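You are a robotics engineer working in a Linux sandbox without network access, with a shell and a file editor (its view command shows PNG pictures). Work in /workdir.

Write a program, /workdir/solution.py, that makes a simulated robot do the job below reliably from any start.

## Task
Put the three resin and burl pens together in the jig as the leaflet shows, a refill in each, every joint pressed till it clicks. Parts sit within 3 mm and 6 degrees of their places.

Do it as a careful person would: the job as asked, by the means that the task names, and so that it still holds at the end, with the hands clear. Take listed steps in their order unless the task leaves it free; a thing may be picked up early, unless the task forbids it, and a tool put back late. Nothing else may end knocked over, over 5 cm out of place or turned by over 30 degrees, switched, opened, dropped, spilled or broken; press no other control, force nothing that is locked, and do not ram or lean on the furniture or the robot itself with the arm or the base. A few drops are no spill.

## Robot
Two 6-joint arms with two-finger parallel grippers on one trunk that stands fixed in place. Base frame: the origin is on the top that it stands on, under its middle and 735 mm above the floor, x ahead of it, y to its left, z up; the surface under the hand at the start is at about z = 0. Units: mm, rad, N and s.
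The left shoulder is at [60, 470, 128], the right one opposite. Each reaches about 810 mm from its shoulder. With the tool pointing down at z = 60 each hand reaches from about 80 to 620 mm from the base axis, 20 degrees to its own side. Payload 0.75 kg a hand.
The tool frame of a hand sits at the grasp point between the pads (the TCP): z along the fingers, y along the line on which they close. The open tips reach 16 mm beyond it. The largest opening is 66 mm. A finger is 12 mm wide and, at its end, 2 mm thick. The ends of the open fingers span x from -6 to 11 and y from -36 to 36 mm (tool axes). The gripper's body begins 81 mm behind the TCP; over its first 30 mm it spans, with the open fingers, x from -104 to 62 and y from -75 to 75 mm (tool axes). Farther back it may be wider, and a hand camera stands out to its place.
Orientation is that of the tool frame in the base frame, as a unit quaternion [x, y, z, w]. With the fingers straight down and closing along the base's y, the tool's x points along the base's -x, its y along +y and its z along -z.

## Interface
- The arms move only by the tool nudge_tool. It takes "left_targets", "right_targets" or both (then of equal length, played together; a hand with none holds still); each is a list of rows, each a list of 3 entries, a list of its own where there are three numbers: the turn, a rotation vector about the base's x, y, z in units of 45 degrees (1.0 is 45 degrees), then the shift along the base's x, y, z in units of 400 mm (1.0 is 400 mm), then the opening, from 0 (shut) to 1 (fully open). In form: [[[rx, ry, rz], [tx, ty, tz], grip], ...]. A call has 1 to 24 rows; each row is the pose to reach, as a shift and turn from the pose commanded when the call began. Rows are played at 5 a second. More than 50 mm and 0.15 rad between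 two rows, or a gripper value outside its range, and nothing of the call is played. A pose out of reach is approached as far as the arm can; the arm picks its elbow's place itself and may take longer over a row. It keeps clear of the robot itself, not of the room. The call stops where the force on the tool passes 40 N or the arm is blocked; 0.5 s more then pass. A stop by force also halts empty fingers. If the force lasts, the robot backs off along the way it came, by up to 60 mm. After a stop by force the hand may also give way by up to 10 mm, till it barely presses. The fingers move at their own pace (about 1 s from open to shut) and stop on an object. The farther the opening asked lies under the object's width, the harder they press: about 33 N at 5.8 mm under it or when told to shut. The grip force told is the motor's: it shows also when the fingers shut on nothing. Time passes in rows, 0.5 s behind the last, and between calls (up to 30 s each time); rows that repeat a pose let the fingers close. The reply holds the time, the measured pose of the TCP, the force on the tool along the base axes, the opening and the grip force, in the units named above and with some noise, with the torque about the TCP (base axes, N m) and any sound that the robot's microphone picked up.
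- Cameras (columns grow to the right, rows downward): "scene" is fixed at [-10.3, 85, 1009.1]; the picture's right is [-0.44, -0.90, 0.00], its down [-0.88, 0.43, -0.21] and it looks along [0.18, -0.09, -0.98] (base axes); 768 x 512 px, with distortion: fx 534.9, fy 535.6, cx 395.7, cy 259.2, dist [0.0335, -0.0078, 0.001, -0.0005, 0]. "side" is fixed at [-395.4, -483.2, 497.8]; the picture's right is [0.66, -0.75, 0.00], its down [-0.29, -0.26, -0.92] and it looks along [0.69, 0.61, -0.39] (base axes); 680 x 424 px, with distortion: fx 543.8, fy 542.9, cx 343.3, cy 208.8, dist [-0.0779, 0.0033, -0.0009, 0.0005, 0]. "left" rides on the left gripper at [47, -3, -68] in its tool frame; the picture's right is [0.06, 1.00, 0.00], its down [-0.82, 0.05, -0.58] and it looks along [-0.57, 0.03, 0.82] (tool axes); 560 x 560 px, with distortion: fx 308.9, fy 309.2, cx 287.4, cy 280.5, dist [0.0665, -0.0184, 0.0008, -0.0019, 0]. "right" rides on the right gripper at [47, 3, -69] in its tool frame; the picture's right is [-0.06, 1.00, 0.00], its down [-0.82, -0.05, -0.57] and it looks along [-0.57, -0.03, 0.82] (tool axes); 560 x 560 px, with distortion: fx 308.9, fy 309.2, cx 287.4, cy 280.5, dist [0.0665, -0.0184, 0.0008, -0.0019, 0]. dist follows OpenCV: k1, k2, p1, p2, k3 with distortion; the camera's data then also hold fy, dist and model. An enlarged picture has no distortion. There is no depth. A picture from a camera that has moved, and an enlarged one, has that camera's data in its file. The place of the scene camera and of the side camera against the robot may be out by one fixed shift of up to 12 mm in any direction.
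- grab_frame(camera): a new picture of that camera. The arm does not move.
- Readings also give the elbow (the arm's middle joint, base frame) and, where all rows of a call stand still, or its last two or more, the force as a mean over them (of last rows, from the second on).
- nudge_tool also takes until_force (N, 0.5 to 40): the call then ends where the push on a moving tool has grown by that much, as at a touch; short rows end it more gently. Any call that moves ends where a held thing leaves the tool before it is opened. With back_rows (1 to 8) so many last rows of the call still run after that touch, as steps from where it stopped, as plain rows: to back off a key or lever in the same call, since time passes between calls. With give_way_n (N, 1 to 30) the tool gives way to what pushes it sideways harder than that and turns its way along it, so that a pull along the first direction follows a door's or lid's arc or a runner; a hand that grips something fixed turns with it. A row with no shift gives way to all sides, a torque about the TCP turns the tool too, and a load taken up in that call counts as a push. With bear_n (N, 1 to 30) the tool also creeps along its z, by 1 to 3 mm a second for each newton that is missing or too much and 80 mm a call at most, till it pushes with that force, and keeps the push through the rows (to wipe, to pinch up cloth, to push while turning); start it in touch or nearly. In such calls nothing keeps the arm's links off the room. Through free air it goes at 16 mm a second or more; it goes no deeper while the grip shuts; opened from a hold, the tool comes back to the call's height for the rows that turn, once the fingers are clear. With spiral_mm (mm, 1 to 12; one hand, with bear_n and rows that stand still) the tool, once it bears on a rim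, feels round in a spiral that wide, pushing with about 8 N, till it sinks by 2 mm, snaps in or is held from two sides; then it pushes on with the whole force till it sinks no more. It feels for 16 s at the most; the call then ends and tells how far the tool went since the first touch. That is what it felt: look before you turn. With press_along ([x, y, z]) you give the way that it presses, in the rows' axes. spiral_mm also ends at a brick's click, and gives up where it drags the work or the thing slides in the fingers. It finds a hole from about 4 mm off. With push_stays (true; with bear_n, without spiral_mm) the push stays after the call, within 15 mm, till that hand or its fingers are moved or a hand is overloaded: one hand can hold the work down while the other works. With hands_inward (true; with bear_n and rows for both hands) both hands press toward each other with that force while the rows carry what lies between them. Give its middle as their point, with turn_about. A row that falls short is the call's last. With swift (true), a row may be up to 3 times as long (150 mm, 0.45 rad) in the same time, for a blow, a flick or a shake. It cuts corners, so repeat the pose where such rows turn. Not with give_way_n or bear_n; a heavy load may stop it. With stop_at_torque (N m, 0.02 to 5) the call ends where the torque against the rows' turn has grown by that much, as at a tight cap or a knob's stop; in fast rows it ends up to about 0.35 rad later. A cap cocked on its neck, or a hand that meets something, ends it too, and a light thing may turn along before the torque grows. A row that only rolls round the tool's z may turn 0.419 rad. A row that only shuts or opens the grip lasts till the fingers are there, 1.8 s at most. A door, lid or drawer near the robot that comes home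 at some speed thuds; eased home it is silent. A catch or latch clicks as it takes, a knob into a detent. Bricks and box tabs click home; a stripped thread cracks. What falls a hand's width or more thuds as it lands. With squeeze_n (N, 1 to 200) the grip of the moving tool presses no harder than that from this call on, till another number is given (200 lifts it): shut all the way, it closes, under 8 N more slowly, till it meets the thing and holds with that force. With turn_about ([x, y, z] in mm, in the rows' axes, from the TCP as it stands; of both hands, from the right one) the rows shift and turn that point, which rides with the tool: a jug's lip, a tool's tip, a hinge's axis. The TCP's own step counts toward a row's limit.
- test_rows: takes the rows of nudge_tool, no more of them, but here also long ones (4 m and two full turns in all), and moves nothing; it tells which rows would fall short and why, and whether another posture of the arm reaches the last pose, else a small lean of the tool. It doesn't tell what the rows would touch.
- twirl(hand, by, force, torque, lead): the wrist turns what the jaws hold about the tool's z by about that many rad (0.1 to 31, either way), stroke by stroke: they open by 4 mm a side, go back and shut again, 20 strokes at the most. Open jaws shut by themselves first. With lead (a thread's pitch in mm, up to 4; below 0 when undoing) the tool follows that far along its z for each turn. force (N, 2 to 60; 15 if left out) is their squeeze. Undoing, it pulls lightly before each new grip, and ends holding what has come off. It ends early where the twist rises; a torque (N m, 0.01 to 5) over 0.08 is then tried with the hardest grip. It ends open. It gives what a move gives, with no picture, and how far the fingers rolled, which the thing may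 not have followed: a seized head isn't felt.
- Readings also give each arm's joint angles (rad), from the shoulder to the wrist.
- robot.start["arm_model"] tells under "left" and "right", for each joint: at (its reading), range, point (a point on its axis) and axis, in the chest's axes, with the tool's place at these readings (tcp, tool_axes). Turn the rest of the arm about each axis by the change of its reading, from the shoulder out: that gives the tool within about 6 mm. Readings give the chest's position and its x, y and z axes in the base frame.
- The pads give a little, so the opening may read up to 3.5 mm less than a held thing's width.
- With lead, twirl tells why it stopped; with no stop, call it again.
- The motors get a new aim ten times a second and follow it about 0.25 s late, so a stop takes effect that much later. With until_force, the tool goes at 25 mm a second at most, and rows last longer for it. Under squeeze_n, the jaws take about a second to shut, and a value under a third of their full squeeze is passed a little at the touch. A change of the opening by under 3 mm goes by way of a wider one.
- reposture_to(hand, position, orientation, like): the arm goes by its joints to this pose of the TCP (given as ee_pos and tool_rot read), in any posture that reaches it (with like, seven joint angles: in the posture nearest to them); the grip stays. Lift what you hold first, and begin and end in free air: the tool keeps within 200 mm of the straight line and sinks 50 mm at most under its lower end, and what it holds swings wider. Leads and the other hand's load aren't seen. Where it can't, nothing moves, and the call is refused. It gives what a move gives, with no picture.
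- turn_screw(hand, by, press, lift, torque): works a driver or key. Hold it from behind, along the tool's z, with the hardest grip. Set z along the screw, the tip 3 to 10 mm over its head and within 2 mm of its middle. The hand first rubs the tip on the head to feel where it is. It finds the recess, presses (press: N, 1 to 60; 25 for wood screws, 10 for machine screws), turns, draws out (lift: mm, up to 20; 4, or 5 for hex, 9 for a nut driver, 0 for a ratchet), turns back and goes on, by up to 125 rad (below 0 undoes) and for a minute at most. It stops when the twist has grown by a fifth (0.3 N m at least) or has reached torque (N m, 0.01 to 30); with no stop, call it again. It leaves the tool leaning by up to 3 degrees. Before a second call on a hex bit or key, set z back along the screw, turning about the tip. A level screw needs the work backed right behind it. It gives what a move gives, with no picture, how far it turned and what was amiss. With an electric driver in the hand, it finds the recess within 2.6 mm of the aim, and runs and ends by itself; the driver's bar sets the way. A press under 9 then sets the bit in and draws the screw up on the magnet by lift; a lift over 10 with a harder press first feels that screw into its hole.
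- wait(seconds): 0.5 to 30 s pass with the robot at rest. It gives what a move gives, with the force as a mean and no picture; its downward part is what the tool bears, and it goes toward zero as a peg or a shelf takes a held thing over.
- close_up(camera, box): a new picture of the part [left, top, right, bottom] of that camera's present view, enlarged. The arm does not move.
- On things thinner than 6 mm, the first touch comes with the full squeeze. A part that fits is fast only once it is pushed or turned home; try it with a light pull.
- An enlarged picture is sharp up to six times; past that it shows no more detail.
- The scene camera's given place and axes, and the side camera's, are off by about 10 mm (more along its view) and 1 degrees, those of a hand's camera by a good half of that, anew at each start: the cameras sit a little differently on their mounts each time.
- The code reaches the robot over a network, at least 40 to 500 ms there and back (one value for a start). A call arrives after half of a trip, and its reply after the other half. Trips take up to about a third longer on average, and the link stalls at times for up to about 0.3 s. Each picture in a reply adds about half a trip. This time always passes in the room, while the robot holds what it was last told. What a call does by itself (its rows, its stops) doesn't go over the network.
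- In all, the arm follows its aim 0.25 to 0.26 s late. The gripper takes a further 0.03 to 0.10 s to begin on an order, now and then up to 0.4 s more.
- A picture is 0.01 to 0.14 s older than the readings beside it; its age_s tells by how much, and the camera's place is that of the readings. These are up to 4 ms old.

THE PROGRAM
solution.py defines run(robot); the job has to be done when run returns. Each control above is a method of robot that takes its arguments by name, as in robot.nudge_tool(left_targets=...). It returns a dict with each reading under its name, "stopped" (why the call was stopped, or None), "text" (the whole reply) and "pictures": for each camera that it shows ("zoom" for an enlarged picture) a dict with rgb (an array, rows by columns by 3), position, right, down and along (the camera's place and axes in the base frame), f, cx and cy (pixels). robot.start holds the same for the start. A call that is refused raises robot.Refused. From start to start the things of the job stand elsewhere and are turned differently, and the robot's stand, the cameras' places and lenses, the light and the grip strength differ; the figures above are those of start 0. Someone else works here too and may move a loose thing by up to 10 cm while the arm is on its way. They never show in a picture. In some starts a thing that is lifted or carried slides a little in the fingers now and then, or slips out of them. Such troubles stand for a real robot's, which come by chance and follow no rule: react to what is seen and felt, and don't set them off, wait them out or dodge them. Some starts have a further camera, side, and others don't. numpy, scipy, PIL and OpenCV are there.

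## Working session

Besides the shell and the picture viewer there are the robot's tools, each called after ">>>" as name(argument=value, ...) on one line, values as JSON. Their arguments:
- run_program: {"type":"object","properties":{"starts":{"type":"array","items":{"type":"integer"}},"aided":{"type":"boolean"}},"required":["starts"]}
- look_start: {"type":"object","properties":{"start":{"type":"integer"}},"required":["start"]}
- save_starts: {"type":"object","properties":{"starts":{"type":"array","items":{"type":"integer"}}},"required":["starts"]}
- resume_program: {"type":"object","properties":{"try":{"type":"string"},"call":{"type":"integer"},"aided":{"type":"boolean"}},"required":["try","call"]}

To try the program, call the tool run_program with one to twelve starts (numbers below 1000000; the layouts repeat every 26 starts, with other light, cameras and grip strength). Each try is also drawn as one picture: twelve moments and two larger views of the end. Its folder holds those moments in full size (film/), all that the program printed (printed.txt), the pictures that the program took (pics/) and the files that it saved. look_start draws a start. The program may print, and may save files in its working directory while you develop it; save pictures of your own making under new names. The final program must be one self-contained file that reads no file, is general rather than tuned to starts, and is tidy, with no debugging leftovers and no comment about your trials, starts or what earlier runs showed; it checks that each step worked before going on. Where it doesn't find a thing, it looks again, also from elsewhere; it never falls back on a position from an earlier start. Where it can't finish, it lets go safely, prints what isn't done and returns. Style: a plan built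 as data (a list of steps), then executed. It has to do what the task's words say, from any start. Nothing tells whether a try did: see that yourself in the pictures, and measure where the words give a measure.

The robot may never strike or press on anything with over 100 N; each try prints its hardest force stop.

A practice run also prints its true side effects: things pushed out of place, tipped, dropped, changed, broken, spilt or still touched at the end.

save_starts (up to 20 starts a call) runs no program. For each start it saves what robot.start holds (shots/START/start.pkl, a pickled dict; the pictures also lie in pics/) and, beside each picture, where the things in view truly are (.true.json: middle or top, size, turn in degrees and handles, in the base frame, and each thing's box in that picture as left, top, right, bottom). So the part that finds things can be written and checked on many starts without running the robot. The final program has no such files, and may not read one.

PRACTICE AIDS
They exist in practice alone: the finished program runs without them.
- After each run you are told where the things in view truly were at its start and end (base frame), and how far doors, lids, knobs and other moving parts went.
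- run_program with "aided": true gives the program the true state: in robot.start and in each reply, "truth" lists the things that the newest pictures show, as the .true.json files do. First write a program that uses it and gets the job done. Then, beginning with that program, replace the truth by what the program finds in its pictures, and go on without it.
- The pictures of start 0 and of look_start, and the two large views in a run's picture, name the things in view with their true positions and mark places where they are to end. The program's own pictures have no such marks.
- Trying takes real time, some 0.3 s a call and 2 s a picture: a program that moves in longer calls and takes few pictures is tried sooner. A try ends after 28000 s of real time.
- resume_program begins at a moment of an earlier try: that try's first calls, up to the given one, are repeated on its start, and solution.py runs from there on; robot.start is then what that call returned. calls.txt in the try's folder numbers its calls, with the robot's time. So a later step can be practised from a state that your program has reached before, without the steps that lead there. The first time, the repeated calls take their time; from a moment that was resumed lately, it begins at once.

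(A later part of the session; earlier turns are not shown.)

```bash
cd /workdir && cat src/a_geometry.py src/b_picture.py src/c_board.py
```

```text
"""Assemble the three pens in the jig, as the leaflet shows.

All places are in the board's frame (mm): x away from the robot, y to its left, z up from the
table.  Every picture is matched against a model of the board, which tells where its camera truly
is and keeps each arm calibrated.  Parts are measured in the same way, as turned shapes.
"""
import math
from dataclasses import dataclass
from itertools import permutations, product

import cv2
import numpy as np
from scipy.spatial.transform import Rotation

# ------------------------------------------------------------------------------------ geometry

UP = np.array([0.0, 0.0, 1.0])


def turn(vector):
    return cv2.Rodrigues(np.asarray(vector, float))[0]


def turn_vector(matrix):
    return Rotation.from_matrix(matrix).as_rotvec()


def unit(vectors):
    return vectors / (np.linalg.norm(vectors, axis=-1, keepdims=True) + 1e-12)


def pose(position=(0.0, 0.0, 0.0), rotation=None):
    matrix = np.eye(4)
    matrix[:3, 3] = position
    if rotation is not None:
        matrix[:3, :3] = rotation
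    return matrix


def inverse(frame):
    return pose(-frame[:3, :3].T @ frame[:3, 3], frame[:3, :3].T)


def carry(frame, points):
    return np.asarray(points, float) @ frame[:3, :3].T + frame[:3, 3]


def stepped(frame, step):
    """The frame after a step (turn, shift) given in its own axes."""
    return frame @ pose(step[3:], turn(step[:3]))


def step_between(start, end):
    relative = inverse(start) @ end
    return np.r_[turn_vector(relative[:3, :3]), relative[:3, 3]]


def shifted(frame, shift):
    return pose(shift) @ frame


def blend(start, end, share):
    return stepped(start, step_between(start, end) * share)


def lean(frame):
    """Angle of the frame's z against the vertical, in degrees."""
    return math.degrees(math.acos(np.clip(frame[2, 2], -1, 1)))


def level(frame):
    """The frame put flat on the table."""
    return pose((*frame[:2, 3], 0), turn([0, 0, math.atan2(frame[1, 0], frame[0, 0])]))


def frame_along(position, axis, heading=(1.0, 0.0, 0.0)):
    """A frame with z along the axis and x as near to the heading as it can be."""
    z = unit(np.asarray(axis, float))
    y = np.cross(z, heading)
    y = unit(y if np.linalg.norm(y) > 1e-3 else np.cross(z, [0.3, 0.5, 0.8]))
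    return pose(position, np.column_stack([np.cross(y, z), y, z]))


def hand_pose(position, heading, tilt=0.0):
    """The tool pointing down, its camera behind it as seen along the heading (degrees).

    A tilt swings the fingers forward along the heading, so that the camera comes down.
    """
    rotation = turn([0, 0, math.radians(heading)]) @ turn([0, -math.radians(tilt), 0])
    return pose(position, rotation @ np.diag([-1.0, 1.0, -1.0]))


def rolled(frame, degrees):
    """The frame turned about its own z."""
    return frame @ pose(rotation=turn(UP * math.radians(degrees)))


def advanced(frame, distance):
    """The frame moved along its own z."""
    return frame @ pose(UP * distance)


def heading_of(tool):
    """The way (degrees) that the hand's camera looks, as seen from above."""
    ahead = tool[:3, :3] @ (-1, 0, 0.6)
    return math.degrees(math.atan2(ahead[1], ahead[0]))


def spread(turn_deg, shift_mm, pivot=(0.0, 0.0, 0.0), axes=np.eye(3)):
    """Information matrix of a pose known to these standard deviations.

    They hold for turns about the pivot, and along the axes; both are given in the pose's own frame.
    """
    sigma = np.r_[np.radians(np.broadcast_to(turn_deg, 3)), np.broadcast_to(shift_mm, 3)]
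    at_pivot = np.eye(6)
    at_pivot[3:, :3] = np.cross(np.eye(3), pivot).T
    scaled = np.kron(np.eye(2), axes.T) @ at_pivot / sigma[:, None]
    return scaled.T @ scaled


# ------------------------------------------------------------------------------------ pictures

class Picture:
    """A camera picture with its lens.  `told` is the reported camera pose, `pose` the true one."""

    def __init__(self, data):
        self.rgb = np.asarray(data["rgb"])
        self.smooth = cv2.GaussianBlur(self.rgb.astype(np.float32), (0, 0), 0.7)
        self.size = np.array(self.rgb.shape[1::-1])
        self.focal = np.array([data["f"], data.get("fy", data["f"])], float)
        self.centre = np.array([data["cx"], data["cy"]], float)
        self.distortion = np.array(data.get("dist", np.zeros(5)), float)
        axes = np.column_stack([data["right"], data["down"], data["along"]])
        self.told = pose(data["position"], Rotation.from_matrix(axes).as_matrix())
        self.pose = self.told.copy()
        self.hidden = np.zeros(self.rgb.shape[:2], np.uint8)
        self.edge_maps = {}

    def pixels(self, points):
        """Pixels of points given in the camera's own frame."""
        depth = np.maximum(points[..., 2], 1.0)
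        x, y = points[..., 0] / depth, points[..., 1] / depth
        k1, k2, p1, p2, _ = self.distortion
        r2 = np.minimum(x * x + y * y, 2.2)
        gain = 1 + k1 * r2 + k2 * r2 * r2
        bent = np.stack([x * gain + 2 * p1 * x * y + p2 * (r2 + 2 * x * x),
                         y * gain + 2 * p2 * x * y + p1 * (r2 + 2 * y * y)], -1)
        return bent * self.focal + self.centre

    def project(self, points):
        return self.pixels(carry(inverse(self.pose), points))

    def rays(self, pixels):
        lens = np.array([[self.focal[0], 0, self.centre[0]], [0, self.focal[1], self.centre[1]],
                         [0, 0, 1]])
        flat = cv2.undistortPoints(np.asarray(pixels, float).reshape(-1, 1, 2), lens,
                                   self.distortion).reshape(-1, 2)
        return unit(np.column_stack([flat, np.ones(len(flat))])) @ self.pose[:3, :3].T

    def on_level(self, pixels, height):
        rays, eye = self.rays(pixels), self.pose[:3, 3]
        return eye + rays * ((height - eye[2]) / np.minimum(rays[:, 2:], -1e-3))

    def shows(self, pixels, border=3):
        inside = np.all((pixels > border) & (pixels < self.size - 1 - border), axis=-1)
        column, row = np.moveaxis(np.where(inside[..., None], pixels, 0).astype(int), -1, 0)
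        return inside & (self.hidden[row, column] == 0)

    def sample(self, pixels, image=None):
        grid = np.asarray(pixels, np.float32)
        rows = grid.reshape(-1, grid.shape[-2], 2)
        values = cv2.remap(self.smooth if image is None else image, rows, None, cv2.INTER_LINEAR,
                           borderMode=cv2.BORDER_REPLICATE)
        return values.reshape(*grid.shape[:-1], -1)

    def patch(self, pixels, margin=0):
        """A mask of the convex hull of these pixels."""
        hull = cv2.convexHull(np.clip(pixels, -1e4, 1e4).astype(np.int32))
        mask = cv2.fillConvexPoly(np.zeros_like(self.hidden), hull, 1)
        return cv2.polylines(mask, [hull], True, 1, max(1, int(2 * margin)))

    def hide(self, pixels, margin=3):
        self.hidden |= self.patch(pixels, margin)

    def edges(self, shrink):
        """How much of an edge there is, from 0 to 1, across each of eight directions."""
        if shrink not in self.edge_maps:
            rows, columns = self.size[::-1] // shrink
            small = cv2.resize(self.smooth[:rows * shrink, :columns * shrink], (columns, rows),
                               interpolation=cv2.INTER_AREA)
            dx, dy = (cv2.Sobel(np.log(small + 10), -1, *order) for order in ((1, 0), (0, 1)))
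            change = [np.linalg.norm(dx * math.cos(angle) + dy * math.sin(angle), axis=-1)
                      for angle in np.arange(8) * math.pi / 8]
            self.edge_maps[shrink] = [
                cv2.GaussianBlur(np.clip((change[i] - 0.8 * change[i - 4]) / 0.6, 0, 1), (0, 0), 0.8)
                for i in range(8)]
        return self.edge_maps[shrink]


@dataclass
class Outline:
    """Points on a model's visible edges, in the model's frame.

    Seen from the camera, the body lies to the left of the tangent.  `contrast` weighs the colour
    channels so that the sum rises into the body; all zeros stand for any change of colour.
    """
    points: np.ndarray
    tangents: np.ndarray
    contrast: np.ndarray


@dataclass
class Match:
    pose: np.ndarray          # of the model, in the camera's frame
    information: np.ndarray   # what the picture alone tells about a step of that pose
    found: int                # edge points that fit
    expected: int             # edge points that should show

    @property
    def share(self):
        return self.found / max(self.expected, 1)


def edge_profiles(picture, model_pose, outline, reach):
    """Edge strength across each shown outline point: points, pixels, normals, offsets, strength."""
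    seen = carry(model_pose, outline.points)
    pixels = picture.pixels(seen)
    keep = picture.shows(pixels) & (seen[:, 2] > 15)
    points, pixels, contrast = outline.points[keep], pixels[keep], outline.contrast[keep]
    along = unit(picture.pixels(carry(model_pose, points + 0.05 * outline.tangents[keep])) - pixels)
    across = np.column_stack([along[:, 1], -along[:, 0]])
    offsets = np.arange(-reach - 1.0, reach + 1.01, 0.5)
    if not len(points):
        return points, pixels, across, offsets[1:-1], np.zeros((0, len(offsets) - 2))
    line = pixels[:, None] + across[:, None] * offsets[:, None]
    colour = sum(picture.sample(line + side * along[:, None]) for side in (-1.5, 0, 1.5)) / 3
    change = (colour[:, 2:] - colour[:, :-2]) / (colour.mean(1, keepdims=True) + 8)
    strength = np.where(contrast.any(1)[:, None], np.einsum("nsc,nc->ns", change, contrast),
                        np.sqrt((change ** 2).mean(2)))
    return points, pixels, across, offsets[1:-1], strength


def pose_slopes(picture, model_pose, points, across):
    """How far each point moves across its edge, in pixels, for a step of the model's pose."""
    here = picture.pixels(carry(model_pose, points))
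    sizes = np.array([1e-4] * 3 + [1e-2] * 3)
    moved = [picture.pixels(carry(stepped(model_pose, step), points)) for step in np.diag(sizes)]
    return np.column_stack([((there - here) * across).sum(1) for there in moved]) / sizes


def match_edges(picture, outline_for, guess, trust, reaches, start=None, noise=0.5, worth=200):
    """Fit a model's pose in the camera's frame to the picture's edges.

    `trust` is the information matrix of the guess, `reaches` the search widths (pixels) from
    coarse to fine, and `outline_for(eye)` gives the edges visible from a point of the model's frame.
    All edge points together count as `worth` independent ones at the most.
    """
    current = guess if start is None else start
    result = Match(current, np.zeros((6, 6)), 0, 0)
    for reach in reaches:
        outline = outline_for(inverse(current)[:3, 3])
        points, pixels, across, offsets, strength = edge_profiles(picture, current, outline, reach)
        rows = np.arange(len(points))
        favoured = np.minimum(strength, 0.12 + 0.25 * strength) * np.exp(-0.7 * (offsets / reach) ** 2)
        peaks = (strength[:, 1:-1] >= strength[:, :-2]) & (strength[:, 1:-1] >= strength[:, 2:])
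        best = (favoured[:, 1:-1] * peaks).argmax(1) + 1
        before, peak, after = (strength[rows, best + side] for side in (-1, 0, 1))
        sharp = (peak > 0.025) & (peak >= before) & (peak >= after)
        if sharp.sum() < 8:
            return Match(current, np.zeros((6, 6)), 0, len(points))
        offset = offsets[best] + 0.25 * (before - after) / np.minimum(before - 2 * peak + after, -1e-6)
        targets = (pixels + across * offset[:, None])[sharp]
        points, across = points[sharp], across[sharp]
        width = max(noise, reach / 6)
        for _ in range(4):
            misses = ((targets - picture.pixels(carry(current, points))) * across).sum(1)
            slopes = pose_slopes(picture, current, points, across)
            weights = min(0.25, worth / len(points)) / (width ** 2 + misses ** 2)
            information = slopes.T @ (slopes * weights[:, None])
            pull = slopes.T @ (weights * misses) - trust @ step_between(guess, current)
            current = stepped(current, np.linalg.solve(information + trust, pull))
        result = Match(current, information, int((np.abs(misses) < 1.6 * width).sum()), len(rows))
    return result


def slide(picture, outline_for, guess, trust):
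    """Slide a model's outline over the picture: its best score, and the pose in the camera's frame."""
    outline = outline_for(inverse(guess)[:3, 3])
    pixels = picture.pixels(carry(guess, outline.points))
    shown = picture.shows(pixels)
    if shown.sum() < 12:
        return 0.0, guess
    points, pixels = outline.points[shown], pixels[shown]
    along = picture.pixels(carry(guess, points + 0.05 * outline.tangents[shown])) - pixels
    directions = np.round(np.arctan2(-along[:, 0], along[:, 1]) * 8 / math.pi).astype(int) % 8
    middle = points.mean(0)
    slopes = pose_slopes(picture, guess, np.array([middle, middle]), np.eye(2))
    gain = np.linalg.solve(trust, slopes.T)
    wander = slopes @ gain
    shrink = max(1, round(0.4 * picture.focal[0] / carry(guess, middle)[2]))
    span = int(np.clip(3 * math.sqrt(wander.diagonal().max()) / shrink, 2, 120))
    maps = [np.pad(edges, span + 1, constant_values=0.15) for edges in picture.edges(shrink)]
    score = sum(maps[direction][row + 1:row + 2 * span + 2, column + 1:column + 2 * span + 2]
                for direction, (column, row) in zip(directions, (pixels // shrink).astype(int)))
    shifts = np.stack(np.meshgrid(*[np.arange(-span, span + 1) * shrink] * 2), -1).reshape(-1, 2)
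    score = score.ravel() / len(points) - 0.008 * (shifts @ np.linalg.inv(wander) * shifts).sum(1)
    return score.max(), stepped(guess, gain @ np.linalg.solve(wander, shifts[score.argmax()]))


def locate(picture, outline_for, guess, trust, starts=None, worth=15):
    """Fit a model near a guess.  The poses, also that of the match, are in the board's frame."""
    def seen(frame):
        return inverse(picture.pose) @ frame

    scale = picture.focal[0] / max(seen(guess)[2, 3], 60)
    noise = max(0.5, 0.08 * scale)
    reaches = [max(noise * 4, scale * reach) for reach in (2.0, 1.2, 0.7, 0.4, 0.3)]
    slid = sorted((slide(picture, outline_for, seen(start), trust) for start in starts or [guess]),
                  key=lambda scored: -scored[0])
    match = max((match_edges(picture, outline_for, seen(guess), trust, reaches, start, noise, worth)
                 for _, start in slid[:3]), key=lambda match: match.found)
    match.pose = picture.pose @ match.pose
    return match


# ------------------------------------------------------------------------------------ the board

BOARD_TOP, JIG_TOP, HOLE_FLOOR = 18.0, 52.0, 28.0
HOLE_X, DOT_X, STATION_Y = -19.0, -43.0, (62.0, 0.0, -62.0)
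RACK_X, RACK_Y = 73.0, (160.0, 212.0, 264.0)

WOODEN, GREY, DARKER, WHITE, LIGHTER = ((1, 0, -1), (-1, 0, 1), (-0.33, -0.34, -0.33), (0, 0, 1),
                                        (0.33, 0.34, 0.33))
PAINTED = (0.0, 0.0, 0.0)

# Lower corner, upper corner, and how the block stands out from what lies round it.
BOARD = ((-109.8, -319.5, 0.0), (138.9, 319.5, BOARD_TOP), WOODEN)
RACKS = (((-87.0, 140.0, BOARD_TOP), (-59.0, 284.0, 41.2), DARKER),
         ((59.0, 140.0, BOARD_TOP), (87.0, 284.0, 29.0), DARKER),
         ((59.0, -284.0, BOARD_TOP), (87.0, -140.0, 51.8), DARKER))
JIG = (((-69.5, -104.6, BOARD_TOP), (19.4, 104.6, 25.9), GREY),
       ((-55.0, -95.0, 26.0), (5.0, 95.0, JIG_TOP), WOODEN))
LABELS = [((x - 7.05, y - 50.05, BOARD_TOP), (x + 7.05, y + 50.05, BOARD_TOP + 0.4), WHITE)
          for x in (-98.0, -25.0, 48.0) for y in (-212.0, 212.0)]
MARKS = [((x, y, z), radius, contrast) for y in STATION_Y
         for x, z, radius, contrast in ((HOLE_X, JIG_TOP, 6.75, DARKER),
                                        (DOT_X, JIG_TOP + 0.3, 5.85, PAINTED))]


class Blocks:
    """The edges of blocks and of round marks on them.  Called with an eye, it gives their outline."""

    def __init__(self, blocks, marks=(), screens=(), gap=3.0):
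        self.screens, self.rows = [*blocks, *screens], []
        sides = [(0, -1, 0), (1, 0, 0), (0, 1, 0), (-1, 0, 0)]
        for low, high, contrast in blocks:
            height = high[2] - low[2]
            ring = [(low[0], low[1]), (high[0], low[1]), (high[0], high[1]), (low[0], high[1])]
            for i, (a, b) in enumerate(zip(ring, ring[1:] + ring[:1])):
                self.line((*a, high[2]), (*b, high[2]), UP, sides[i] if height > 1 else -UP, contrast, gap)
                if height > 1:
                    self.line((*b, low[2]), (*a, low[2]), -UP, sides[i], contrast, gap)
                if height > 10:
                    self.line((*a, high[2]), (*a, low[2]), sides[i], sides[i - 1], contrast, gap)
        for middle, radius, contrast in marks:
            for angle in np.arange(16) * math.pi / 8:
                out = np.array([math.cos(angle), math.sin(angle), 0])
                self.rows.append((middle + radius * out, np.cross(UP, out), UP, -UP, contrast))
        self.columns = [np.array(column, float) for column in zip(*self.rows)]

    def line(self, a, b, left, right, contrast, gap):
        """Add an edge with the normals of the faces to its left and to its right."""
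        a, b = np.array(a, float), np.array(b, float)
        count = int(np.clip(np.linalg.norm(b - a) / gap, 3, 16 + np.linalg.norm(b - a) / gap / 6))
        self.rows.extend((a + (b - a) * (i + 0.5) / count, unit(b - a), left, right, contrast)
                         for i in range(count))

    def __call__(self, eye):
        points, tangents, left, right, contrast = self.columns
        toward = unit(eye - points)
        facing_left, facing_right = (left * toward).sum(1), (right * toward).sum(1)
        rim = ((facing_left > 0) != (facing_right > 0)) & (np.maximum(facing_left, facing_right) > 0.15)
        crease = (facing_left > 0.15) & (facing_right > 0.15) & (left[:, 2] > 0.5)
        keep = (rim | crease) & ~behind(self.screens, points, eye)
        tangents = tangents * np.where(facing_left > 0, 1, -1)[:, None]
        contrast = np.where(crease[:, None], LIGHTER, contrast)
        return Outline(points[keep], tangents[keep], contrast[keep])


def behind(blocks, points, eye):
    """Which points the blocks hide from the eye."""
    toward = unit(eye - points) + 1e-9
    hidden = np.zeros(len(points), bool)
    for low, high, _ in blocks:
        if high[2] - low[2] > 1:
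            a, b = (np.add(low, 0.3) - points) / toward, (np.subtract(high, 0.3) - points) / toward
            enter, leave = np.minimum(a, b).max(1), np.maximum(a, b).min(1)
            hidden |= (enter < leave) & (leave > 1)
    return hidden


board_outline = Blocks([BOARD, *RACKS, *LABELS], screens=JIG)
jig_outline = Blocks(JIG, MARKS)

# The leaflet leans on an easel.  Its frame has z off the sheet, x up it from the middle of its foot.
LEAFLET_SHEET, LEAFLET_SLOPE = ((6.0, -210.0, -0.1), (303.0, 210.0, 0.0), LIGHTER), 60.0
LEAFLET_PLAN = ((17.0, -181.0, -0.1), (85.5, -22.0, 0.0), DARKER)
leaflet_outline = Blocks([LEAFLET_SHEET, LEAFLET_PLAN, ((28.0, -173.5, -0.1), (74.0, -29.5, 0.0), WOODEN)])


def search_board(picture, guess, trust, swing):
    """Match the board from many directions of view, up to `swing` rad off the guess."""
    def best_of(starts, reaches, count):
        matches = [match_edges(picture, board_outline, guess, trust, reaches, start) for start in starts]
        return sorted(matches, key=lambda match: -match.found)[:count]

    angles = np.linspace(-swing, swing, 2 * max(1, round(swing * picture.focal[0] / 11)) + 1)
    rough = best_of([pose(rotation=turn([a, b, 0])) @ guess for a in angles for b in angles], (10, 6), 4)
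    fine = best_of([match.pose for match in rough], (6, 4, 3, 2), 1)[0]
    return best_of([fine.pose @ pose((0, along, 0)) for along in range(-60, 61, 6)], (6, 4, 3, 2), 1)[0]


def peaks(score, count, apart):
    """(value, row, column) of the highest peaks of a map, at least `apart` cells from each other."""
    score, found = score.astype(np.float32), []
    for _ in range(count):
        _, value, _, (column, row) = cv2.minMaxLoc(score)
        found.append((value, row, column))
        cv2.circle(score, (column, row), apart, -1e9, -1)
    return found


def find_board(picture):
    """Pose of the board in the base frame, or None.  Sets the picture's pose in the board's frame."""
    cell = 4.0
    x, y = np.meshgrid(np.arange(-200, 1000, cell), np.arange(-900, 900, cell), indexing="ij")
    picture.pose = picture.told
    pixels = picture.project(np.stack([x, y, np.full_like(x, BOARD_TOP)], -1))
    colour = picture.sample(pixels)
    warmth, shown = colour[..., 0] - colour[..., 2], picture.shows(pixels)
    plan = (np.clip(warmth - np.median(warmth[shown]), -5, 40) * shown).astype(np.float32)
    u, v = np.meshgrid(*[np.arange(-360, 361, cell)] * 2, indexing="ij")
    candidates = []
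    for yaw in np.radians(np.arange(-60, 61, 3)):
        bx, by = u * math.cos(yaw) + v * math.sin(yaw), v * math.cos(yaw) - u * math.sin(yaw)
        wood, rim = ((bx > BOARD[0][0] - margin) & (bx < BOARD[1][0] + margin)
                     & (np.abs(by) < BOARD[1][1] + margin) for margin in (0, 24))
        template = (wood / wood.sum() - (rim & ~wood) / (rim & ~wood).sum()).astype(np.float32)
        candidates += [(score, pose((x[i, j], y[i, j], 0), turn([0, 0, yaw])))
                       for score, i, j in peaks(cv2.filter2D(plan, -1, template), 3, 6)]
    candidates.sort(key=lambda candidate: -candidate[0])
    guesses = [inverse(picture.told) @ board @ pose((along, across, 0)) for _, board in candidates[:4]
               for along in (-20, 0, 20) for across in (-50, -25, 0, 25, 50)]
    best = max((match_edges(picture, board_outline, guess, spread((1, 1, 5), 20), (12, 8, 5, 3, 2, 2))
                for guess in guesses), key=lambda match: match.found)
    note("board", best.found, best.expected)  # DEV
    if best.share < 0.4 or best.found < 120:
        return None
    picture.pose = inverse(best.pose)
    return level(picture.told @ best.pose)
```

```bash
cd /workdir && cat src/d_kinematics.py src/e_fingers.py src/f_shapes.py
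```

```text
# ------------------------------------------------------------------------------------ the arms

MOVING_JOINTS = [0, 1, 3, 4, 5, 6]


class Linkage:
    """An arm with a spherical wrist.  At zero angles it points straight up."""

    def __init__(self, model, chest):
        at, points, axes, limits = (np.array(model[key], float)[MOVING_JOINTS]
                                    for key in ("at", "point", "axis", "range"))
        undone, upright_points, upright_axes = np.eye(4), [], []
        for angle, point, axis in zip(at, points, unit(axes)):
            upright_points.append(carry(undone, point))
            upright_axes.append(undone[:3, :3] @ axis)
            undone = undone @ pose(point) @ pose(rotation=turn(-angle * axis)) @ pose(-point)
        self.signs = np.sign(np.sum(upright_axes, axis=1))
        self.limits = np.sort(limits * self.signs[:, None], axis=1)
        self.shoulder = upright_points[1] + np.round(chest)
        self.upper = upright_points[2] - upright_points[1]
        self.fore = upright_points[4][2] - upright_points[2][2]
        self.hand = carry(undone, model["tcp"])[2] - upright_points[4][2]

    def frames(self, q):
        """The frame of each link, and last that of the tool, in the base frame."""
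        offsets = (self.shoulder, (0, 0, 0), (self.upper[0], 0, self.upper[2]), (0, 0, self.fore),
                   (0, 0, 0), (0, 0, self.hand))
        frame, frames = np.eye(4), []
        for i, (angle, offset) in enumerate(zip(q, offsets)):
            c, s = math.cos(angle), math.sin(angle)
            about_z = i in (0, 3, 5)
            frame = frame @ pose(offset, [[c, -s, 0], [s, c, 0], [0, 0, 1]] if about_z
                                 else [[c, 0, s], [0, 1, 0], [-s, 0, c]])
            frames.append(frame)
        return frames

    def tool(self, q):
        return self.frames(q)[-1]

    def angles(self, tool):
        """Joint angles for a tool pose, elbow up, or None if it lies too far."""
        wrist = tool[:3, 3] - self.hand * tool[:3, 2] - self.shoulder
        upper, bend = math.hypot(self.upper[0], self.upper[2]), math.atan2(self.upper[0], self.upper[2])
        span = np.linalg.norm(wrist)
        cosine = (span ** 2 - upper ** 2 - self.fore ** 2) / (2 * upper * self.fore)
        if abs(cosine) > 0.9995:
            return None
        elbow = math.acos(cosine)
        swing = math.atan2(wrist[1], wrist[0])
        lift = (math.atan2(math.hypot(wrist[0], wrist[1]), wrist[2]) - bend
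                - math.atan2(self.fore * math.sin(elbow), upper + self.fore * cosine))
        rest = turn([0, -(lift + elbow + bend), 0]) @ turn([0, 0, -swing]) @ tool[:3, :3]
        return np.array([swing, lift, elbow + bend, math.atan2(rest[1, 2], rest[0, 2]),
                         math.acos(np.clip(rest[2, 2], -1, 1)), math.atan2(rest[2, 1], -rest[2, 0])])

    def slack(self, q):
        """How far (rad) the angles stay from the joints' ends and from stretched postures."""
        if q is None:
            return -1.0
        stretched = q[2] - math.atan2(self.upper[0], self.upper[2]) - 0.15
        return min((q - self.limits[:, 0]).min(), (self.limits[:, 1] - q).min(), stretched,
                   q[4] - 0.25)

    def leverage(self, q):
        """Gravity's moment about each joint, in units of the hand's weight times a metre."""
        frames = self.frames(q)
        elbow, wrist, tip = (frames[i][:3, 3] for i in (2, 3, 5))
        masses = ((0.6 * elbow + 0.4 * self.shoulder, 0.9, 1), ((elbow + wrist) / 2, 0.8, 2),
                  ((wrist + tip) / 2, 1.0, 5))
        moments = np.zeros(6)
        for i, frame in enumerate(frames):
            axis = frame[:3, 2 if i in (0, 3, 5) else 1]
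            for place, weight, last_joint in masses:
                if i <= last_joint:
                    arm = place - frame[:3, 3]
                    moments[i] += weight * (arm[0] * axis[1] - arm[1] * axis[0]) / 1000
        return moments


class Calibration:
    """Kalman estimate of where an arm's tool and camera truly are, given its motor angles."""

    JOINTS, SAG, MOUNT, BASE = slice(0, 6), slice(6, 12), slice(12, 18), slice(18, 24)
    SIGMA = np.r_[[0.04] * 6, [0.015] * 6, [0.012] * 3, [5.0] * 3, 0.002, 0.002, 0.02, 20.0, 20.0, 2.0]
    STEPS = SIGMA * 1e-3

    def __init__(self, linkage, base, mount):
        self.linkage, self.base, self.told_mount = linkage, base, mount
        self.state = np.zeros(24)
        self.covariance = np.diag(self.SIGMA ** 2)

    def mount(self, state=None):
        return stepped(self.told_mount, (self.state if state is None else state)[self.MOUNT])

    def origin(self, state=None):
        return stepped(self.base, (self.state if state is None else state)[self.BASE])

    def errors(self, q, state):
        return state[self.JOINTS] + state[self.SAG] * self.linkage.leverage(q)

    def tool(self, q, state=None):
        state = self.state if state is None else state
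        return self.origin(state) @ self.linkage.tool(q + self.errors(q, state))

    def camera(self, q, state=None):
        return self.tool(q, state) @ self.mount(state)

    def angles(self, tool):
        """The motor angles that truly put the tool there, or None."""
        q = self.linkage.angles(inverse(self.origin()) @ tool)
        return None if q is None else q - self.errors(q, self.state)

    def travelled(self, angles):
        """Let the estimate age as the joints turn."""
        self.covariance[self.JOINTS, self.JOINTS] += np.diag(2e-8 + 3e-6 * np.abs(angles))

    def predict(self, model):
        """A pose that depends on the state, its slopes, and the information matrix of it."""
        now = model(self.state)
        slopes = np.column_stack([step_between(now, model(self.state + step))
                                  for step in np.diag(self.STEPS)]) / self.STEPS
        floor = np.linalg.inv(spread(0.03, 0.05))
        return now, slopes, np.linalg.inv(slopes @ self.covariance @ slopes.T + floor)

    def correct(self, model, match):
        """Take in a match that began from `predict(model)`."""
        now, slopes, trust = self.predict(model)
        gain = self.covariance @ slopes.T @ trust
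        self.state = self.state + gain @ step_between(now, match.pose)
        narrowed = np.linalg.inv(trust) - np.linalg.inv(trust + match.information)
        self.covariance = self.covariance - gain @ narrowed @ gain.T


TIP_Z, TIP_X = 16.0, (-1.4, 8.6)


def finger_corners(opening):
    """One finger's outline as the hand's camera sees it, from its outer side round to its inner."""
    front, back = (np.array([x, opening / 2, TIP_Z]) for x in TIP_X[::-1])
    outer = front + (0, 1.6, 0)
    return np.array([outer + 30 * np.array([0.2, 0.432, -1]), outer, front, back,
                     back + 45 * np.array([-0.355, 0.097, -1])])


def finger_outline(opening):
    corners, points, tangents = finger_corners(opening), [], []
    for side in (1, -1):
        for a, b, count in zip(corners, corners[1:], (20, 3, 10, 25)):
            for share in np.arange(1, count + 1) / (count + 1):
                points.append((a + (b - a) * share) * (1, side, 1))
                tangents.append(unit(b - a) * (side, 1, side))
    return Outline(np.array(points), np.array(tangents), np.tile(DARKER, (len(points), 1)))


def hide_fingers(picture, mount, opening):
    corners = finger_corners(opening)
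    solid = np.vstack([corners, corners[1] + 60 * np.array([0.2, 0.432, -1]),
                       corners[3] + 75 * np.array([-0.355, 0.097, -1]),
                       corners[3] + 75 * np.array([-0.355, 0.4, -1])])
    for side in (1, -1):
        picture.hide(picture.pixels(carry(inverse(mount), solid * (1, side, 1))), picture.focal[0] / 130)


# ------------------------------------------------------------------------------------ the parts

class Shape:
    """A turned part: (height, radius) from its lower end to its upper, the bores of its ends, the
    heights of lines round it, and the block of a clip."""

    def __init__(self, profile, bores=(0.0, 0.0), lines=(), clip=None):
        self.profile, self.bores, self.lines, self.clip = np.array(profile, float), bores, lines, clip
        self.length, self.radius = self.profile[-1, 0], self.profile[:, 1].max()

    def radius_at(self, heights):
        return np.interp(heights, *self.profile.T, left=0, right=0)

    def covers(self, points, eye):
        """Which points the part hides from the eye; both are given in the part's frame."""
        steps = np.r_[0.5, 1, 2, 3:40:1.5, 40:160:4]
        path = points[:, None] + unit(eye - points)[:, None] * steps[:, None]
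        return (np.hypot(path[..., 0], path[..., 1]) < self.radius_at(path[..., 2]) - 0.25).any(1)

    def surface(self, low=-99.0, high=999.0):
        """Points on the part's surface between two heights."""
        heights = np.linspace(max(low, 0), min(high, self.length), 9)
        angles = np.linspace(0, 2 * math.pi, 12, endpoint=False)
        return np.array([(radius * math.cos(angle), radius * math.sin(angle), height)
                         for height, radius in zip(heights, self.radius_at(heights)) for angle in angles])

    def outline(self, eye, floor=-99.0, gap=1.5):
        """The edges that show from the eye, where all below a height is hidden."""
        ring = np.vstack([(0, 0), self.profile, (self.length, 0)])
        run = np.diff(ring, axis=0)
        normals = unit(np.column_stack([run[:, 0], -run[:, 1]]))
        far, bearing = math.hypot(eye[0], eye[1]) + 1e-6, math.atan2(eye[1], eye[0])
        pieces = []

        def add(angles, z, r, along, keep, contrast=PAINTED):
            c, s, zero = np.cos(angles), np.sin(angles), np.zeros_like(angles)
            tangents = np.column_stack([along[0] * c - along[1] * s, along[0] * s + along[1] * c,
                                        along[2] + zero])
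            points = np.column_stack([r * c, r * s, z + zero])
            pieces.append((points[keep], tangents[keep], np.tile(contrast, (keep.sum(), 1))))

        for (z, r), (dz, dr) in zip(ring, run):
            cosine = (r + dr / dz * (eye[2] - z)) / far if dz > 1.2 else 2.0
            if abs(cosine) < 0.98:
                shares = np.arange(0.5, max(1, round(dz / gap))) / max(1, round(dz / gap))
                for side in (1, -1):
                    add(np.full(len(shares), bearing + side * math.acos(cosine)), z + dz * shares,
                        r + dr * shares, side * unit(np.array([dr, 0, dz])), shares > 0)
        for (z, r), below, above in zip(self.profile, normals, normals[1:]):
            corner = below[0] * above[1] - below[1] * above[0]
            if corner > 0.15 and r > 0.5:
                angles = np.linspace(0, 2 * math.pi, round(6 * r / gap) + 6, endpoint=False)
                facing = [n[0] * (far * np.cos(angles - bearing) - r) + n[1] * (eye[2] - z) > 0
                          for n in (below, above)]
                add(angles, z, r, (0, 1, 0), facing[0] | facing[1] if corner > 0.5 else facing[0] != facing[1])
        for z in self.lines:
            angles = bearing + np.linspace(-1.1, 1.1, 9)
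            add(angles, z, self.radius_at(z), (0, 1, 0), far * np.cos(angles - bearing) > self.radius)
        for z, bore, side in ((0.0, self.bores[0], -1), (self.length, self.bores[1], 1)):
            if bore and side * (eye[2] - z) > 0.15 * far:
                angles = np.linspace(0, 2 * math.pi, 24, endpoint=False)
                add(angles, z, bore, (0, side, 0), angles >= 0, DARKER)
        if self.clip:
            clip = Blocks([self.clip], gap=gap)(eye)
            pieces.append((clip.points, clip.tangents, 0 * clip.contrast))
        points, tangents, contrast = (np.vstack(column) for column in zip(*pieces))
        shown = (~self.covers(points, eye) & ~behind([self.clip] if self.clip else [], points, eye)
                 & ((points[:, 2] > floor) | (np.hypot(*points[:, :2].T) > self.radius + 1)))
        return Outline(points[shown], tangents[shown], contrast[shown])


@dataclass(frozen=True)
class Kind:
    name: str
    shape: Shape
    seat: float           # height of its lower end in the finished pen
    entry: float          # how far it slides in, or on
    pinches: tuple        # heights at which it may be held, the best first
    clicks: bool = True
    resin: tuple = None   # the heights between which it is resin
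    rack: tuple = None    # x, sign of y, and z of its places on the board, and how deep it sits there


NIB = Kind("nib", Shape([(0, 1.9), (12, 6.0), (16, 6.45), (28.2, 6.6), (28.21, 7.0), (34, 7.0),
                         (34.01, 4.2), (40.5, 4.2), (42, 3.6)], (0, 3.0)),
           HOLE_FLOOR, 24, (32.5,), clicks=False, rack=(-RACK_X, 1, 20.0, 21.2))
LONG = Kind("long barrel", Shape([(0, 6.95), (14, 7.58), (28, 7.98), (43, 8.05), (58, 7.77)], (4.5, 4.5)),
            62, 8, (42, 34, 51, 24, 14), resin=(0, 43))
BAND = Kind("band", Shape([(0, 3.6), (1.5, 4.2), (8, 4.2), (8.01, 7.8), (9.5, 8.3), (18.5, 8.3), (20, 7.8),
                           (20.01, 4.2), (32.5, 4.2), (34, 3.6)], (3.0, 3.0), (11.9, 12.85, 15.9, 16.85)),
            112, 8, (15.5,), rack=(RACK_X, 1, 21.0, 8.0))
REFILL = Kind("refill", Shape([(0, 0.8), (2, 1.15), (5, 2.5), (98, 2.5)], lines=(90,)),
              62, 84, (91,), clicks=False, rack=(RACK_X, -1, 22.0, 30.0))
SHORT = Kind("short barrel", Shape([(0, 7.8), (14, 8.08), (28, 7.8), (42, 7.0)], (4.5, 4.5)),
             132, 14, (27, 35, 18, 10), resin=(10, 42))
CAP = Kind("clip cap", Shape([(0, 3.6), (1.5, 4.2), (8, 4.2), (8.01, 7.2), (16.7, 7.2), (20.1, 6.0), (22, 0.1)],
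                             clip=((-10.65, -2.2, -23), (-8.6, 2.2, 12.7), PAINTED)),
           166, 8, (14.5,), rack=(-RACK_X, -1, 47.3, 8.0))


@dataclass(eq=False)
class Part:
    kind: Kind
    colour: str
    pose: np.ndarray = None    # z along its axis, from its lower end; None while it is missing
    racked: bool = False
    fitted: bool = False

    def __str__(self):
        return f"{self.colour} {self.kind.name}"

    @property
    def lying(self):
        return lean(self.pose) > 45

    @property
    def middle(self):
        return carry(self.pose, (0, 0, self.kind.shape.length / 2))

    def surface(self):
        return carry(self.pose, self.kind.shape.surface())
```

```bash
cd /workdir && cat src/g_arm.py src/h_sight.py
```

```text
# ------------------------------------------------------------------------------------ moving

class Trouble(Exception):
    """Something did not go as planned; the step may be tried again."""


STIFFNESS = np.array([43.0, 265.0, 227.0, 78.0, 45.0, 10.4])   # of the joints, N m per rad
FRICTION = np.array([4.5, 10.0, 5.5, 2.5, 3.0, 4.5]) * 1e-3    # how far they trail, rad
NIMBLE = np.array([1.0, 0.6, 1.0, 3.0, 3.0, 0.0]) * 1e-3       # their shares in a fine correction
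WIDEST = 66.0
PINCH = np.array([3.3, 0.0, 12.0])   # the point of the tool that is put on a part's axis


class Servo:
    """Learns how far each soft joint's command has to lead: for gravity, always, and for friction."""

    def __init__(self):
        self.gains = np.column_stack([-5 / STIFFNESS, np.zeros(6), FRICTION])
        self.covariance = np.array([np.diag(np.square([2 / stiffness, 0.002, 0.3 * friction]))
                                    for stiffness, friction in zip(STIFFNESS, FRICTION)])

    def lead(self, leverage, direction):
        return (self.gains * np.column_stack([leverage, np.ones(6), direction])).sum(1)

    def learn(self, leverage, direction, trailed, joints):
        for j in joints:
            terms, covariance = np.array([leverage[j], 1, direction[j]]), self.covariance[j]
            covariance[1, 1] += 0.0007 ** 2
            gain = covariance @ terms / (terms @ covariance @ terms + 0.002 ** 2)
            self.gains[j] += gain * np.clip(trailed[j] - terms @ self.gains[j], -0.012, 0.012)
            covariance -= np.outer(gain, terms @ covariance)


class Arm:
    """One arm with its hand and camera.  Poses are true ones, in the board's frame."""

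    def __init__(self, robot, side):
        self.robot, self.side = robot, side
        self.linkage = Linkage(robot.start["arm_model"][side], robot.start["chest position"])
        self.servo = Servo()
        self.command = None      # the commanded joint angles, while they are known
        self.opening = WIDEST    # the commanded opening
        self.clicked = False
        self.calibrated = False
        self.read(robot.start)
        self.lens = Picture(robot.start["pictures"][side])
        mount = inverse(self.linkage.tool(self.q)) @ self.lens.told
        self.calibration = Calibration(self.linkage, pose(), mount)
        self.calibrate_mount(self.lens)

    @property
    def tool(self):
        return self.calibration.tool(self.q)

    @property
    def camera(self):
        return self.calibration.camera(self.q)

    def angles(self, tool):
        """Joint angles for a pose, or None where the arm can't take it."""
        q = self.calibration.angles(tool)
        return q if self.linkage.slack(q) > 0 else None

    def read(self, reply):
        self.joints = list(reply[f"{self.side}_joint angles"])
        rough = self.linkage.tool(np.array(self.joints)[MOVING_JOINTS] * self.linkage.signs)
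        self.q = self.linkage.angles(pose(reply[f"{self.side}_ee_pos"], rough[:3, :3]))
        self.width = reply[f"{self.side}_width"]

    def lead(self, q, direction=np.zeros(6)):
        return self.servo.lead(self.linkage.leverage(q), direction)

    def anchor(self):
        """Command the pose that the arm is in, so that later shifts start from a known command."""
        if self.command is None:
            command = self.q + self.lead(self.q)
            tool = self.linkage.tool(command)
            self.read(self.robot.reposture_to(
                hand=self.side, position=tool[:3, 3].tolist(), like=self.joints,
                orientation=Rotation.from_matrix(tool[:3, :3]).as_quat().tolist()))
            self.command = command

    def play(self, commands):
        self.anchor()
        for first in range(0, len(commands), 24):
            batch, before, start = commands[first:first + 24], self.q, self.linkage.tool(self.command)
            rows = [[(turn_vector(tool[:3, :3] @ start[:3, :3].T) / (math.pi / 4)).tolist(),
                     ((tool - start)[:3, 3] / 400).tolist(), self.opening / WIDEST]
                    for tool in map(self.linkage.tool, batch)]
            reply = self.robot.nudge_tool(**{f"{self.side}_targets": rows})
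            self.read(reply)
            note("play", self, reply, batch)  # DEV
            self.calibration.travelled(self.q - before)
            self.clicked |= any(sound in reply["text"] for sound in ("snap", "click"))
            self.command = batch[-1]
            if reply["stopped"] or "now the measured" in reply["text"]:
                self.command = None
                raise Trouble(f"the {self.side} arm stopped short ({reply['stopped']})")

    def follow(self, path, free=True):
        """Go along joint angles, leading each joint by what gravity and friction take from it."""
        points, commands = [self.q, *path], []
        for k, q in enumerate(path):
            ahead = points[min(k + 4, len(path))] - points[max(0, min(k, len(path) - 8))]
            direction = np.clip(ahead / 0.002, -1, 1)
            commands.append(q + self.lead(q, direction))
        self.play(commands + commands[-1:] * 2 + [path[-1] + self.lead(path[-1])])
        if free:
            moved = (np.abs(direction) == 1) & ((self.q - points[0]) * direction > 0.004)
            note("learn", self, direction, commands[-1] - self.q, moved, self.lead(self.q, direction), points[0])  # DEV
            self.servo.learn(self.linkage.leverage(self.q), direction, commands[-1] - self.q,
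                             np.flatnonzero(moved))

    def between(self, start, end, eased=False):
        """Joint angles from start to end, close enough together to be played as rows."""
        count = 4 if eased else 1
        while True:
            shares = np.linspace(0, 1, count + 1)
            path = start + np.outer((1 - np.cos(math.pi * shares)) / 2 if eased else shares, end - start)
            tools = [self.linkage.tool(q) for q in path]
            steps = np.array([step_between(a, b) for a, b in zip(tools, tools[1:])])
            excess = max(np.linalg.norm(steps[:, 3:], axis=1).max() / 38,
                         np.linalg.norm(steps[:, :3], axis=1).max() / 0.12)
            if excess <= 1:
                return list(path[1:])
            count = math.ceil(count * excess)

    def line(self, goal, pace=3.0, free=True):
        """Move the tool straight to a pose, by `pace` mm a row."""
        start = self.tool
        step = step_between(start, goal)
        count = math.ceil(max(np.linalg.norm(step[3:]), 200 * np.linalg.norm(step[:3]), 3 * pace) / pace)
        path = [self.calibration.angles(blend(start, goal, k / count)) for k in range(1, count + 1)]
        if any(q is None for q in path) or np.abs(np.diff([self.q, *path], axis=0)).max() > 0.3:
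            raise Trouble(f"the {self.side} arm can't go straight there")
        self.follow(path, free)

    def slopes(self, q, point):
        """How a point of the tool moves with each joint, in mm per rad."""
        frames = self.linkage.frames(q)
        place = carry(frames[-1], point)
        return self.calibration.origin()[:3, :3] @ np.column_stack(
            [np.cross(frame[:3, 2 if i in (0, 3, 5) else 1], place - frame[:3, 3])
             for i, frame in enumerate(frames)])

    def settle(self, goal, point=PINCH, within=0.6):
        """Bring a point of the tool to where the goal has it, by the joints that stick least."""
        weights = np.array([1, 1, 0.5])
        for _ in range(5):
            miss = carry(goal, point) - carry(self.tool, point)
            note("settle", miss)  # DEV
            if np.linalg.norm(miss * weights) < within:
                break
            if np.linalg.norm(miss) > 2.5:
                self.line(goal, 1.0)
                continue
            slopes = weights[:, None] * self.slopes(self.q, point) * NIMBLE
            step = NIMBLE * (slopes.T @ np.linalg.solve(slopes @ slopes.T + 0.03 * np.eye(3), miss * weights))
            direction = np.sign(step) * (np.abs(step) > 0.0005)
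            commands = [self.q + share * (step + self.lead(self.q, direction) - self.lead(self.q))
                        + self.lead(self.q) for share in (0.5, 0.8, 1, 1, 1)]
            self.play(commands + [self.q + step + self.lead(self.q)])

    def bear(self, goal, point, force, extra=0.0):
        """Push with a force (N, a vector) at a point of the tool, which is to stay at the goal.

        Returns by how much the joints miss the goal; `extra` is added to their commands.
        """
        q = self.calibration.angles(goal)
        if q is None:
            raise Trouble(f"the {self.side} arm can't press there")
        twist = force @ self.slopes(q, point) / 1000 / STIFFNESS
        command = q + self.lead(q, np.clip(twist / 0.004, -1, 1)) + twist + extra
        self.anchor()
        self.play(self.between(self.command, (self.command + command) / 2)
                  + self.between((self.command + command) / 2, command))
        return q - self.q

    def grip(self, opening):
        self.opening = opening
        self.anchor()
        self.play([self.command] * 2)

    def picture(self, box=None):
        reply = (self.robot.grab_frame(camera=self.side) if box is None
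                 else self.robot.close_up(camera=self.side, box=[float(edge) for edge in box]))
        picture = Picture(reply["pictures"][self.side if box is None else "zoom"])
        self.q = self.linkage.angles(picture.told @ inverse(self.calibration.told_mount))
        picture.pose = self.camera
        hide_fingers(picture, self.calibration.mount(), self.width)
        note("picture", self, picture, box)  # DEV
        return picture

    def close_up(self, points):
        """An enlarged picture of these points."""
        pixels = self.lens.pixels(carry(inverse(self.camera), points))
        low, high = np.clip([pixels.min(0), pixels.max(0)], 0, self.lens.size)
        half = np.clip((high - low).max() / 2 + 12, self.lens.size.min() / 12, self.lens.size.min() / 2 - 1)
        middle = np.clip((low + high) / 2, half, self.lens.size - 1 - half)
        return self.picture([*(middle - half), *(middle + half)])

    def calibrate_mount(self, picture):
        """Learn how the camera sits on the hand from where it sees the fingers."""
        def fingers(state):
            return inverse(self.calibration.mount(state))

        outline = finger_outline(self.width)
        guess, _, trust = self.calibration.predict(fingers)
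        matches = [match_edges(picture, lambda eye: outline, guess, trust, (20, 12, 6, 3, 2),
                               shifted(guess, (x, y, z)))
                   for x in (-4, 4) for y in (-4, 4) for z in (-10, 0, 10)]
        note("fingers", self.side, max(m.share for m in matches))  # DEV
        self.calibration.correct(fingers, max(matches, key=lambda match: match.found))

    def look(self):
        """A picture by which the arm is calibrated against the board."""
        def board(state):
            return inverse(self.calibration.camera(self.q, state))

        picture = self.picture()
        guess, _, trust = self.calibration.predict(board)
        match = match_edges(picture, board_outline, guess, trust, (10, 6, 4, 3, 2))
        if not self.calibrated or match.share < 0.7:
            match = search_board(picture, guess, trust, 0.05 if self.calibrated else 0.16)
        before = self.tool  # DEV
        if match.share > 0.3 and match.found > (30 if self.calibrated else 80):
            self.calibration.correct(board, match)
            self.calibrated = True
            picture.pose = self.camera
        note("look", self, picture, match, step_between(before, self.tool))  # DEV
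        return picture


# ------------------------------------------------------------------------------------ recognising

# A resin's chroma (u, v) lies where a * u + b * v + c is positive for each of its rows.
RESINS = {"teal": ((-1, -0.5, -0.12), (-1, 0, -0.12), (-0.35, -1, 0.1), (0, 1, 0.42)),
          "red": ((1, 0.55, -0.15), (1, 0, -0.19), (0.25, -1, 0.05), (0, 1, 0.48)),
          "purple": ((0.5, 1, -0.2), (1, -0.1, -0.03), (-0.8, 1, 0.0))}
WORK_AREA = ((-215.0, -440.0), (260.0, 440.0))


def chroma(rgb):
    """Red against green and blue against green."""
    levels = np.log(np.asarray(rgb, np.float32) + 6)
    return levels[..., ::2] - levels[..., 1:2]


def tint(rgb, colour):
    """Positive where pixels have a resin's colour."""
    rows = np.array(RESINS[colour], np.float32)
    return (chroma(rgb) @ rows[:, :2].T + rows[:, 2]).min(-1)


def resin_mask(picture, colour):
    soft = cv2.GaussianBlur(picture.smooth, (0, 0), 0.5 + picture.focal[0] / 1000)
    mask = (tint(soft, colour) > 0) & (soft.max(-1) > 35) & (picture.hidden == 0)
    return cv2.morphologyEx(mask.astype(np.uint8), cv2.MORPH_CLOSE, np.ones((3, 3)))


def blobs(mask, least):
    """Middle pixels of the mask's patches, the largest first."""
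    _, _, stats, middles = cv2.connectedComponentsWithStats(mask)
    areas = stats[1:, cv2.CC_STAT_AREA]
    return [middles[1 + i] for i in np.argsort(-areas) if areas[i] >= least]


def colour_of(picture, points):
    """The middling colour of those points that the picture shows, or None if it shows few."""
    pixels = picture.project(points)
    shown = picture.shows(pixels)
    return np.median(picture.sample(pixels[shown]), axis=0) if shown.mean() > 0.8 else None


def grounds(point, slack=7.0):
    """The heights on which a thing may rest at a place."""
    outside = np.maximum(np.subtract(BOARD[0], point), np.subtract(point, BOARD[1]))[:2].max()
    return [height for height, possible in ((0.0, outside > -slack), (BOARD_TOP, outside < slack))
            if possible]


def lying_pose(shape, middle, heading):
    """A part on its side, its x pointing up."""
    axis = turn(UP * math.radians(heading))[:, 0]
    return advanced(frame_along(middle, axis, UP), -shape.length / 2)


def rest_trust(kind, lying, wander):
    """How well a resting part's pose is known, if it may have wandered so many millimetres."""
    if lying:
        return spread((4 * wander, 2, 0.1), (0.7, wander, wander), (0, 0, kind.shape.length / 2))
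    return spread((0.4, 0.4, 0.1), (wander, wander, 0.7))


def resin_overlap(picture, mask, kind, frame):
    """Share of the resin in the picture and of the resin of a barrel at this pose that coincide."""
    shape = kind.shape
    expected = picture.patch(picture.project(carry(frame, shape.surface(*kind.resin))))
    burl = (kind.resin[1], shape.length) if kind.resin[0] == 0 else (0, kind.resin[0])
    toward = carry(inverse(frame), picture.pose[:3, 3])[2] - np.mean(kind.resin)
    if toward * (np.mean(burl) - np.mean(kind.resin)) > 0:
        expected &= 1 - picture.patch(picture.project(carry(frame, shape.surface(*burl))))
    expected = (expected > 0) & (picture.hidden == 0)
    _, labels = cv2.connectedComponents(mask)
    seen = np.isin(labels, labels[expected]) & (mask > 0)
    return (seen & expected).sum() / max((seen | expected).sum(), 1)


def recognise(picture, pixel, kind, colour):
    """How well (0 to 1) a part of this kind explains what shows round a pixel, and its pose."""
    shape, guesses = kind.shape, []
    marked = np.mean(kind.resin) if kind.resin else shape.length / 2
    for ground in (0.0, BOARD_TOP):
        upright, flat = (picture.on_level(pixel, ground + height)[0] for height in (marked, shape.radius))
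        if kind.resin and ground in grounds(upright, 12):
            guesses.append(pose((*upright[:2], ground)))
        if ground in grounds(flat, 12):
            guesses += [advanced(lying_pose(shape, flat, heading), shape.length / 2 - marked)
                        for heading in range(0, 360, 10)]
    mask = resin_mask(picture, colour) if kind.resin else None

    def overlap(frame):
        return resin_overlap(picture, mask, kind, frame) if kind.resin else 1.0

    slid = []
    for guess in guesses:
        trust = rest_trust(kind, lean(guess) > 45, 4) + spread(0.1, 1e3)
        score, start = slide(picture, shape.outline, inverse(picture.pose) @ guess, trust)
        slid.append((score + 0.2 * (lean(guess) < 45), picture.pose @ start))
    slid.sort(key=lambda scored: -scored[0])
    best = (0.0, None)
    for _, start in sorted(slid[:8], key=lambda scored: -scored[0] * overlap(scored[1]))[:3]:
        match = locate(picture, shape.outline, start, rest_trust(kind, lean(start) > 45, 1.5))
        if match.expected > 40 and min(abs(match.pose[2, 3] - ground - shape.radius * (lean(start) > 45))
                                       for ground in grounds(Part(kind, colour, match.pose).middle)) < 5:
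            best = max(best, (match.share * min(1, overlap(match.pose) / 0.8), match.pose),
                       key=lambda scored: scored[0])
    return best


def leaflet_pose(x, y, yaw):
    return pose((x, y, 0), turn(UP * math.radians(yaw)) @ turn([0, -math.radians(LEAFLET_SLOPE), 0]))


def find_leaflet(picture):
    """The best match of the leaflet, found by the wooden patch in its plan of the jig."""
    usual, patch = leaflet_pose(190, 0, 0), np.mean(LEAFLET_PLAN[:2], axis=0)
    up, across = np.meshgrid(np.arange(-60.0, 180, 3), np.arange(-480.0, 480, 3), indexing="ij")
    pixels = picture.project(carry(usual, np.stack([up, across, 0 * up], -1)))
    warmth = np.clip(chroma(picture.sample(pixels)) @ (1, -1), 0, 0.6) * picture.shows(pixels)
    score = 1.8 * cv2.blur(warmth, (46, 14)) - 1.8 * cv2.blur(warmth, (58, 26))
    trust = spread((0.2, 0.2, 3), (10, 10, 0.7), patch, usual[:3, :3].T)
    guesses = []
    for _, i, j in peaks(score, 3, 12):
        for frame in (leaflet_pose(0, 0, yaw) for yaw in range(-20, 21, 5)):
            middle = carry(frame, patch)
            guesses.append(shifted(frame, picture.on_level(pixels[i, j], middle[2])[0] - middle))
    return max((locate(picture, leaflet_outline, guess, trust, worth=50) for guess in guesses),
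               key=lambda match: match.found)
```

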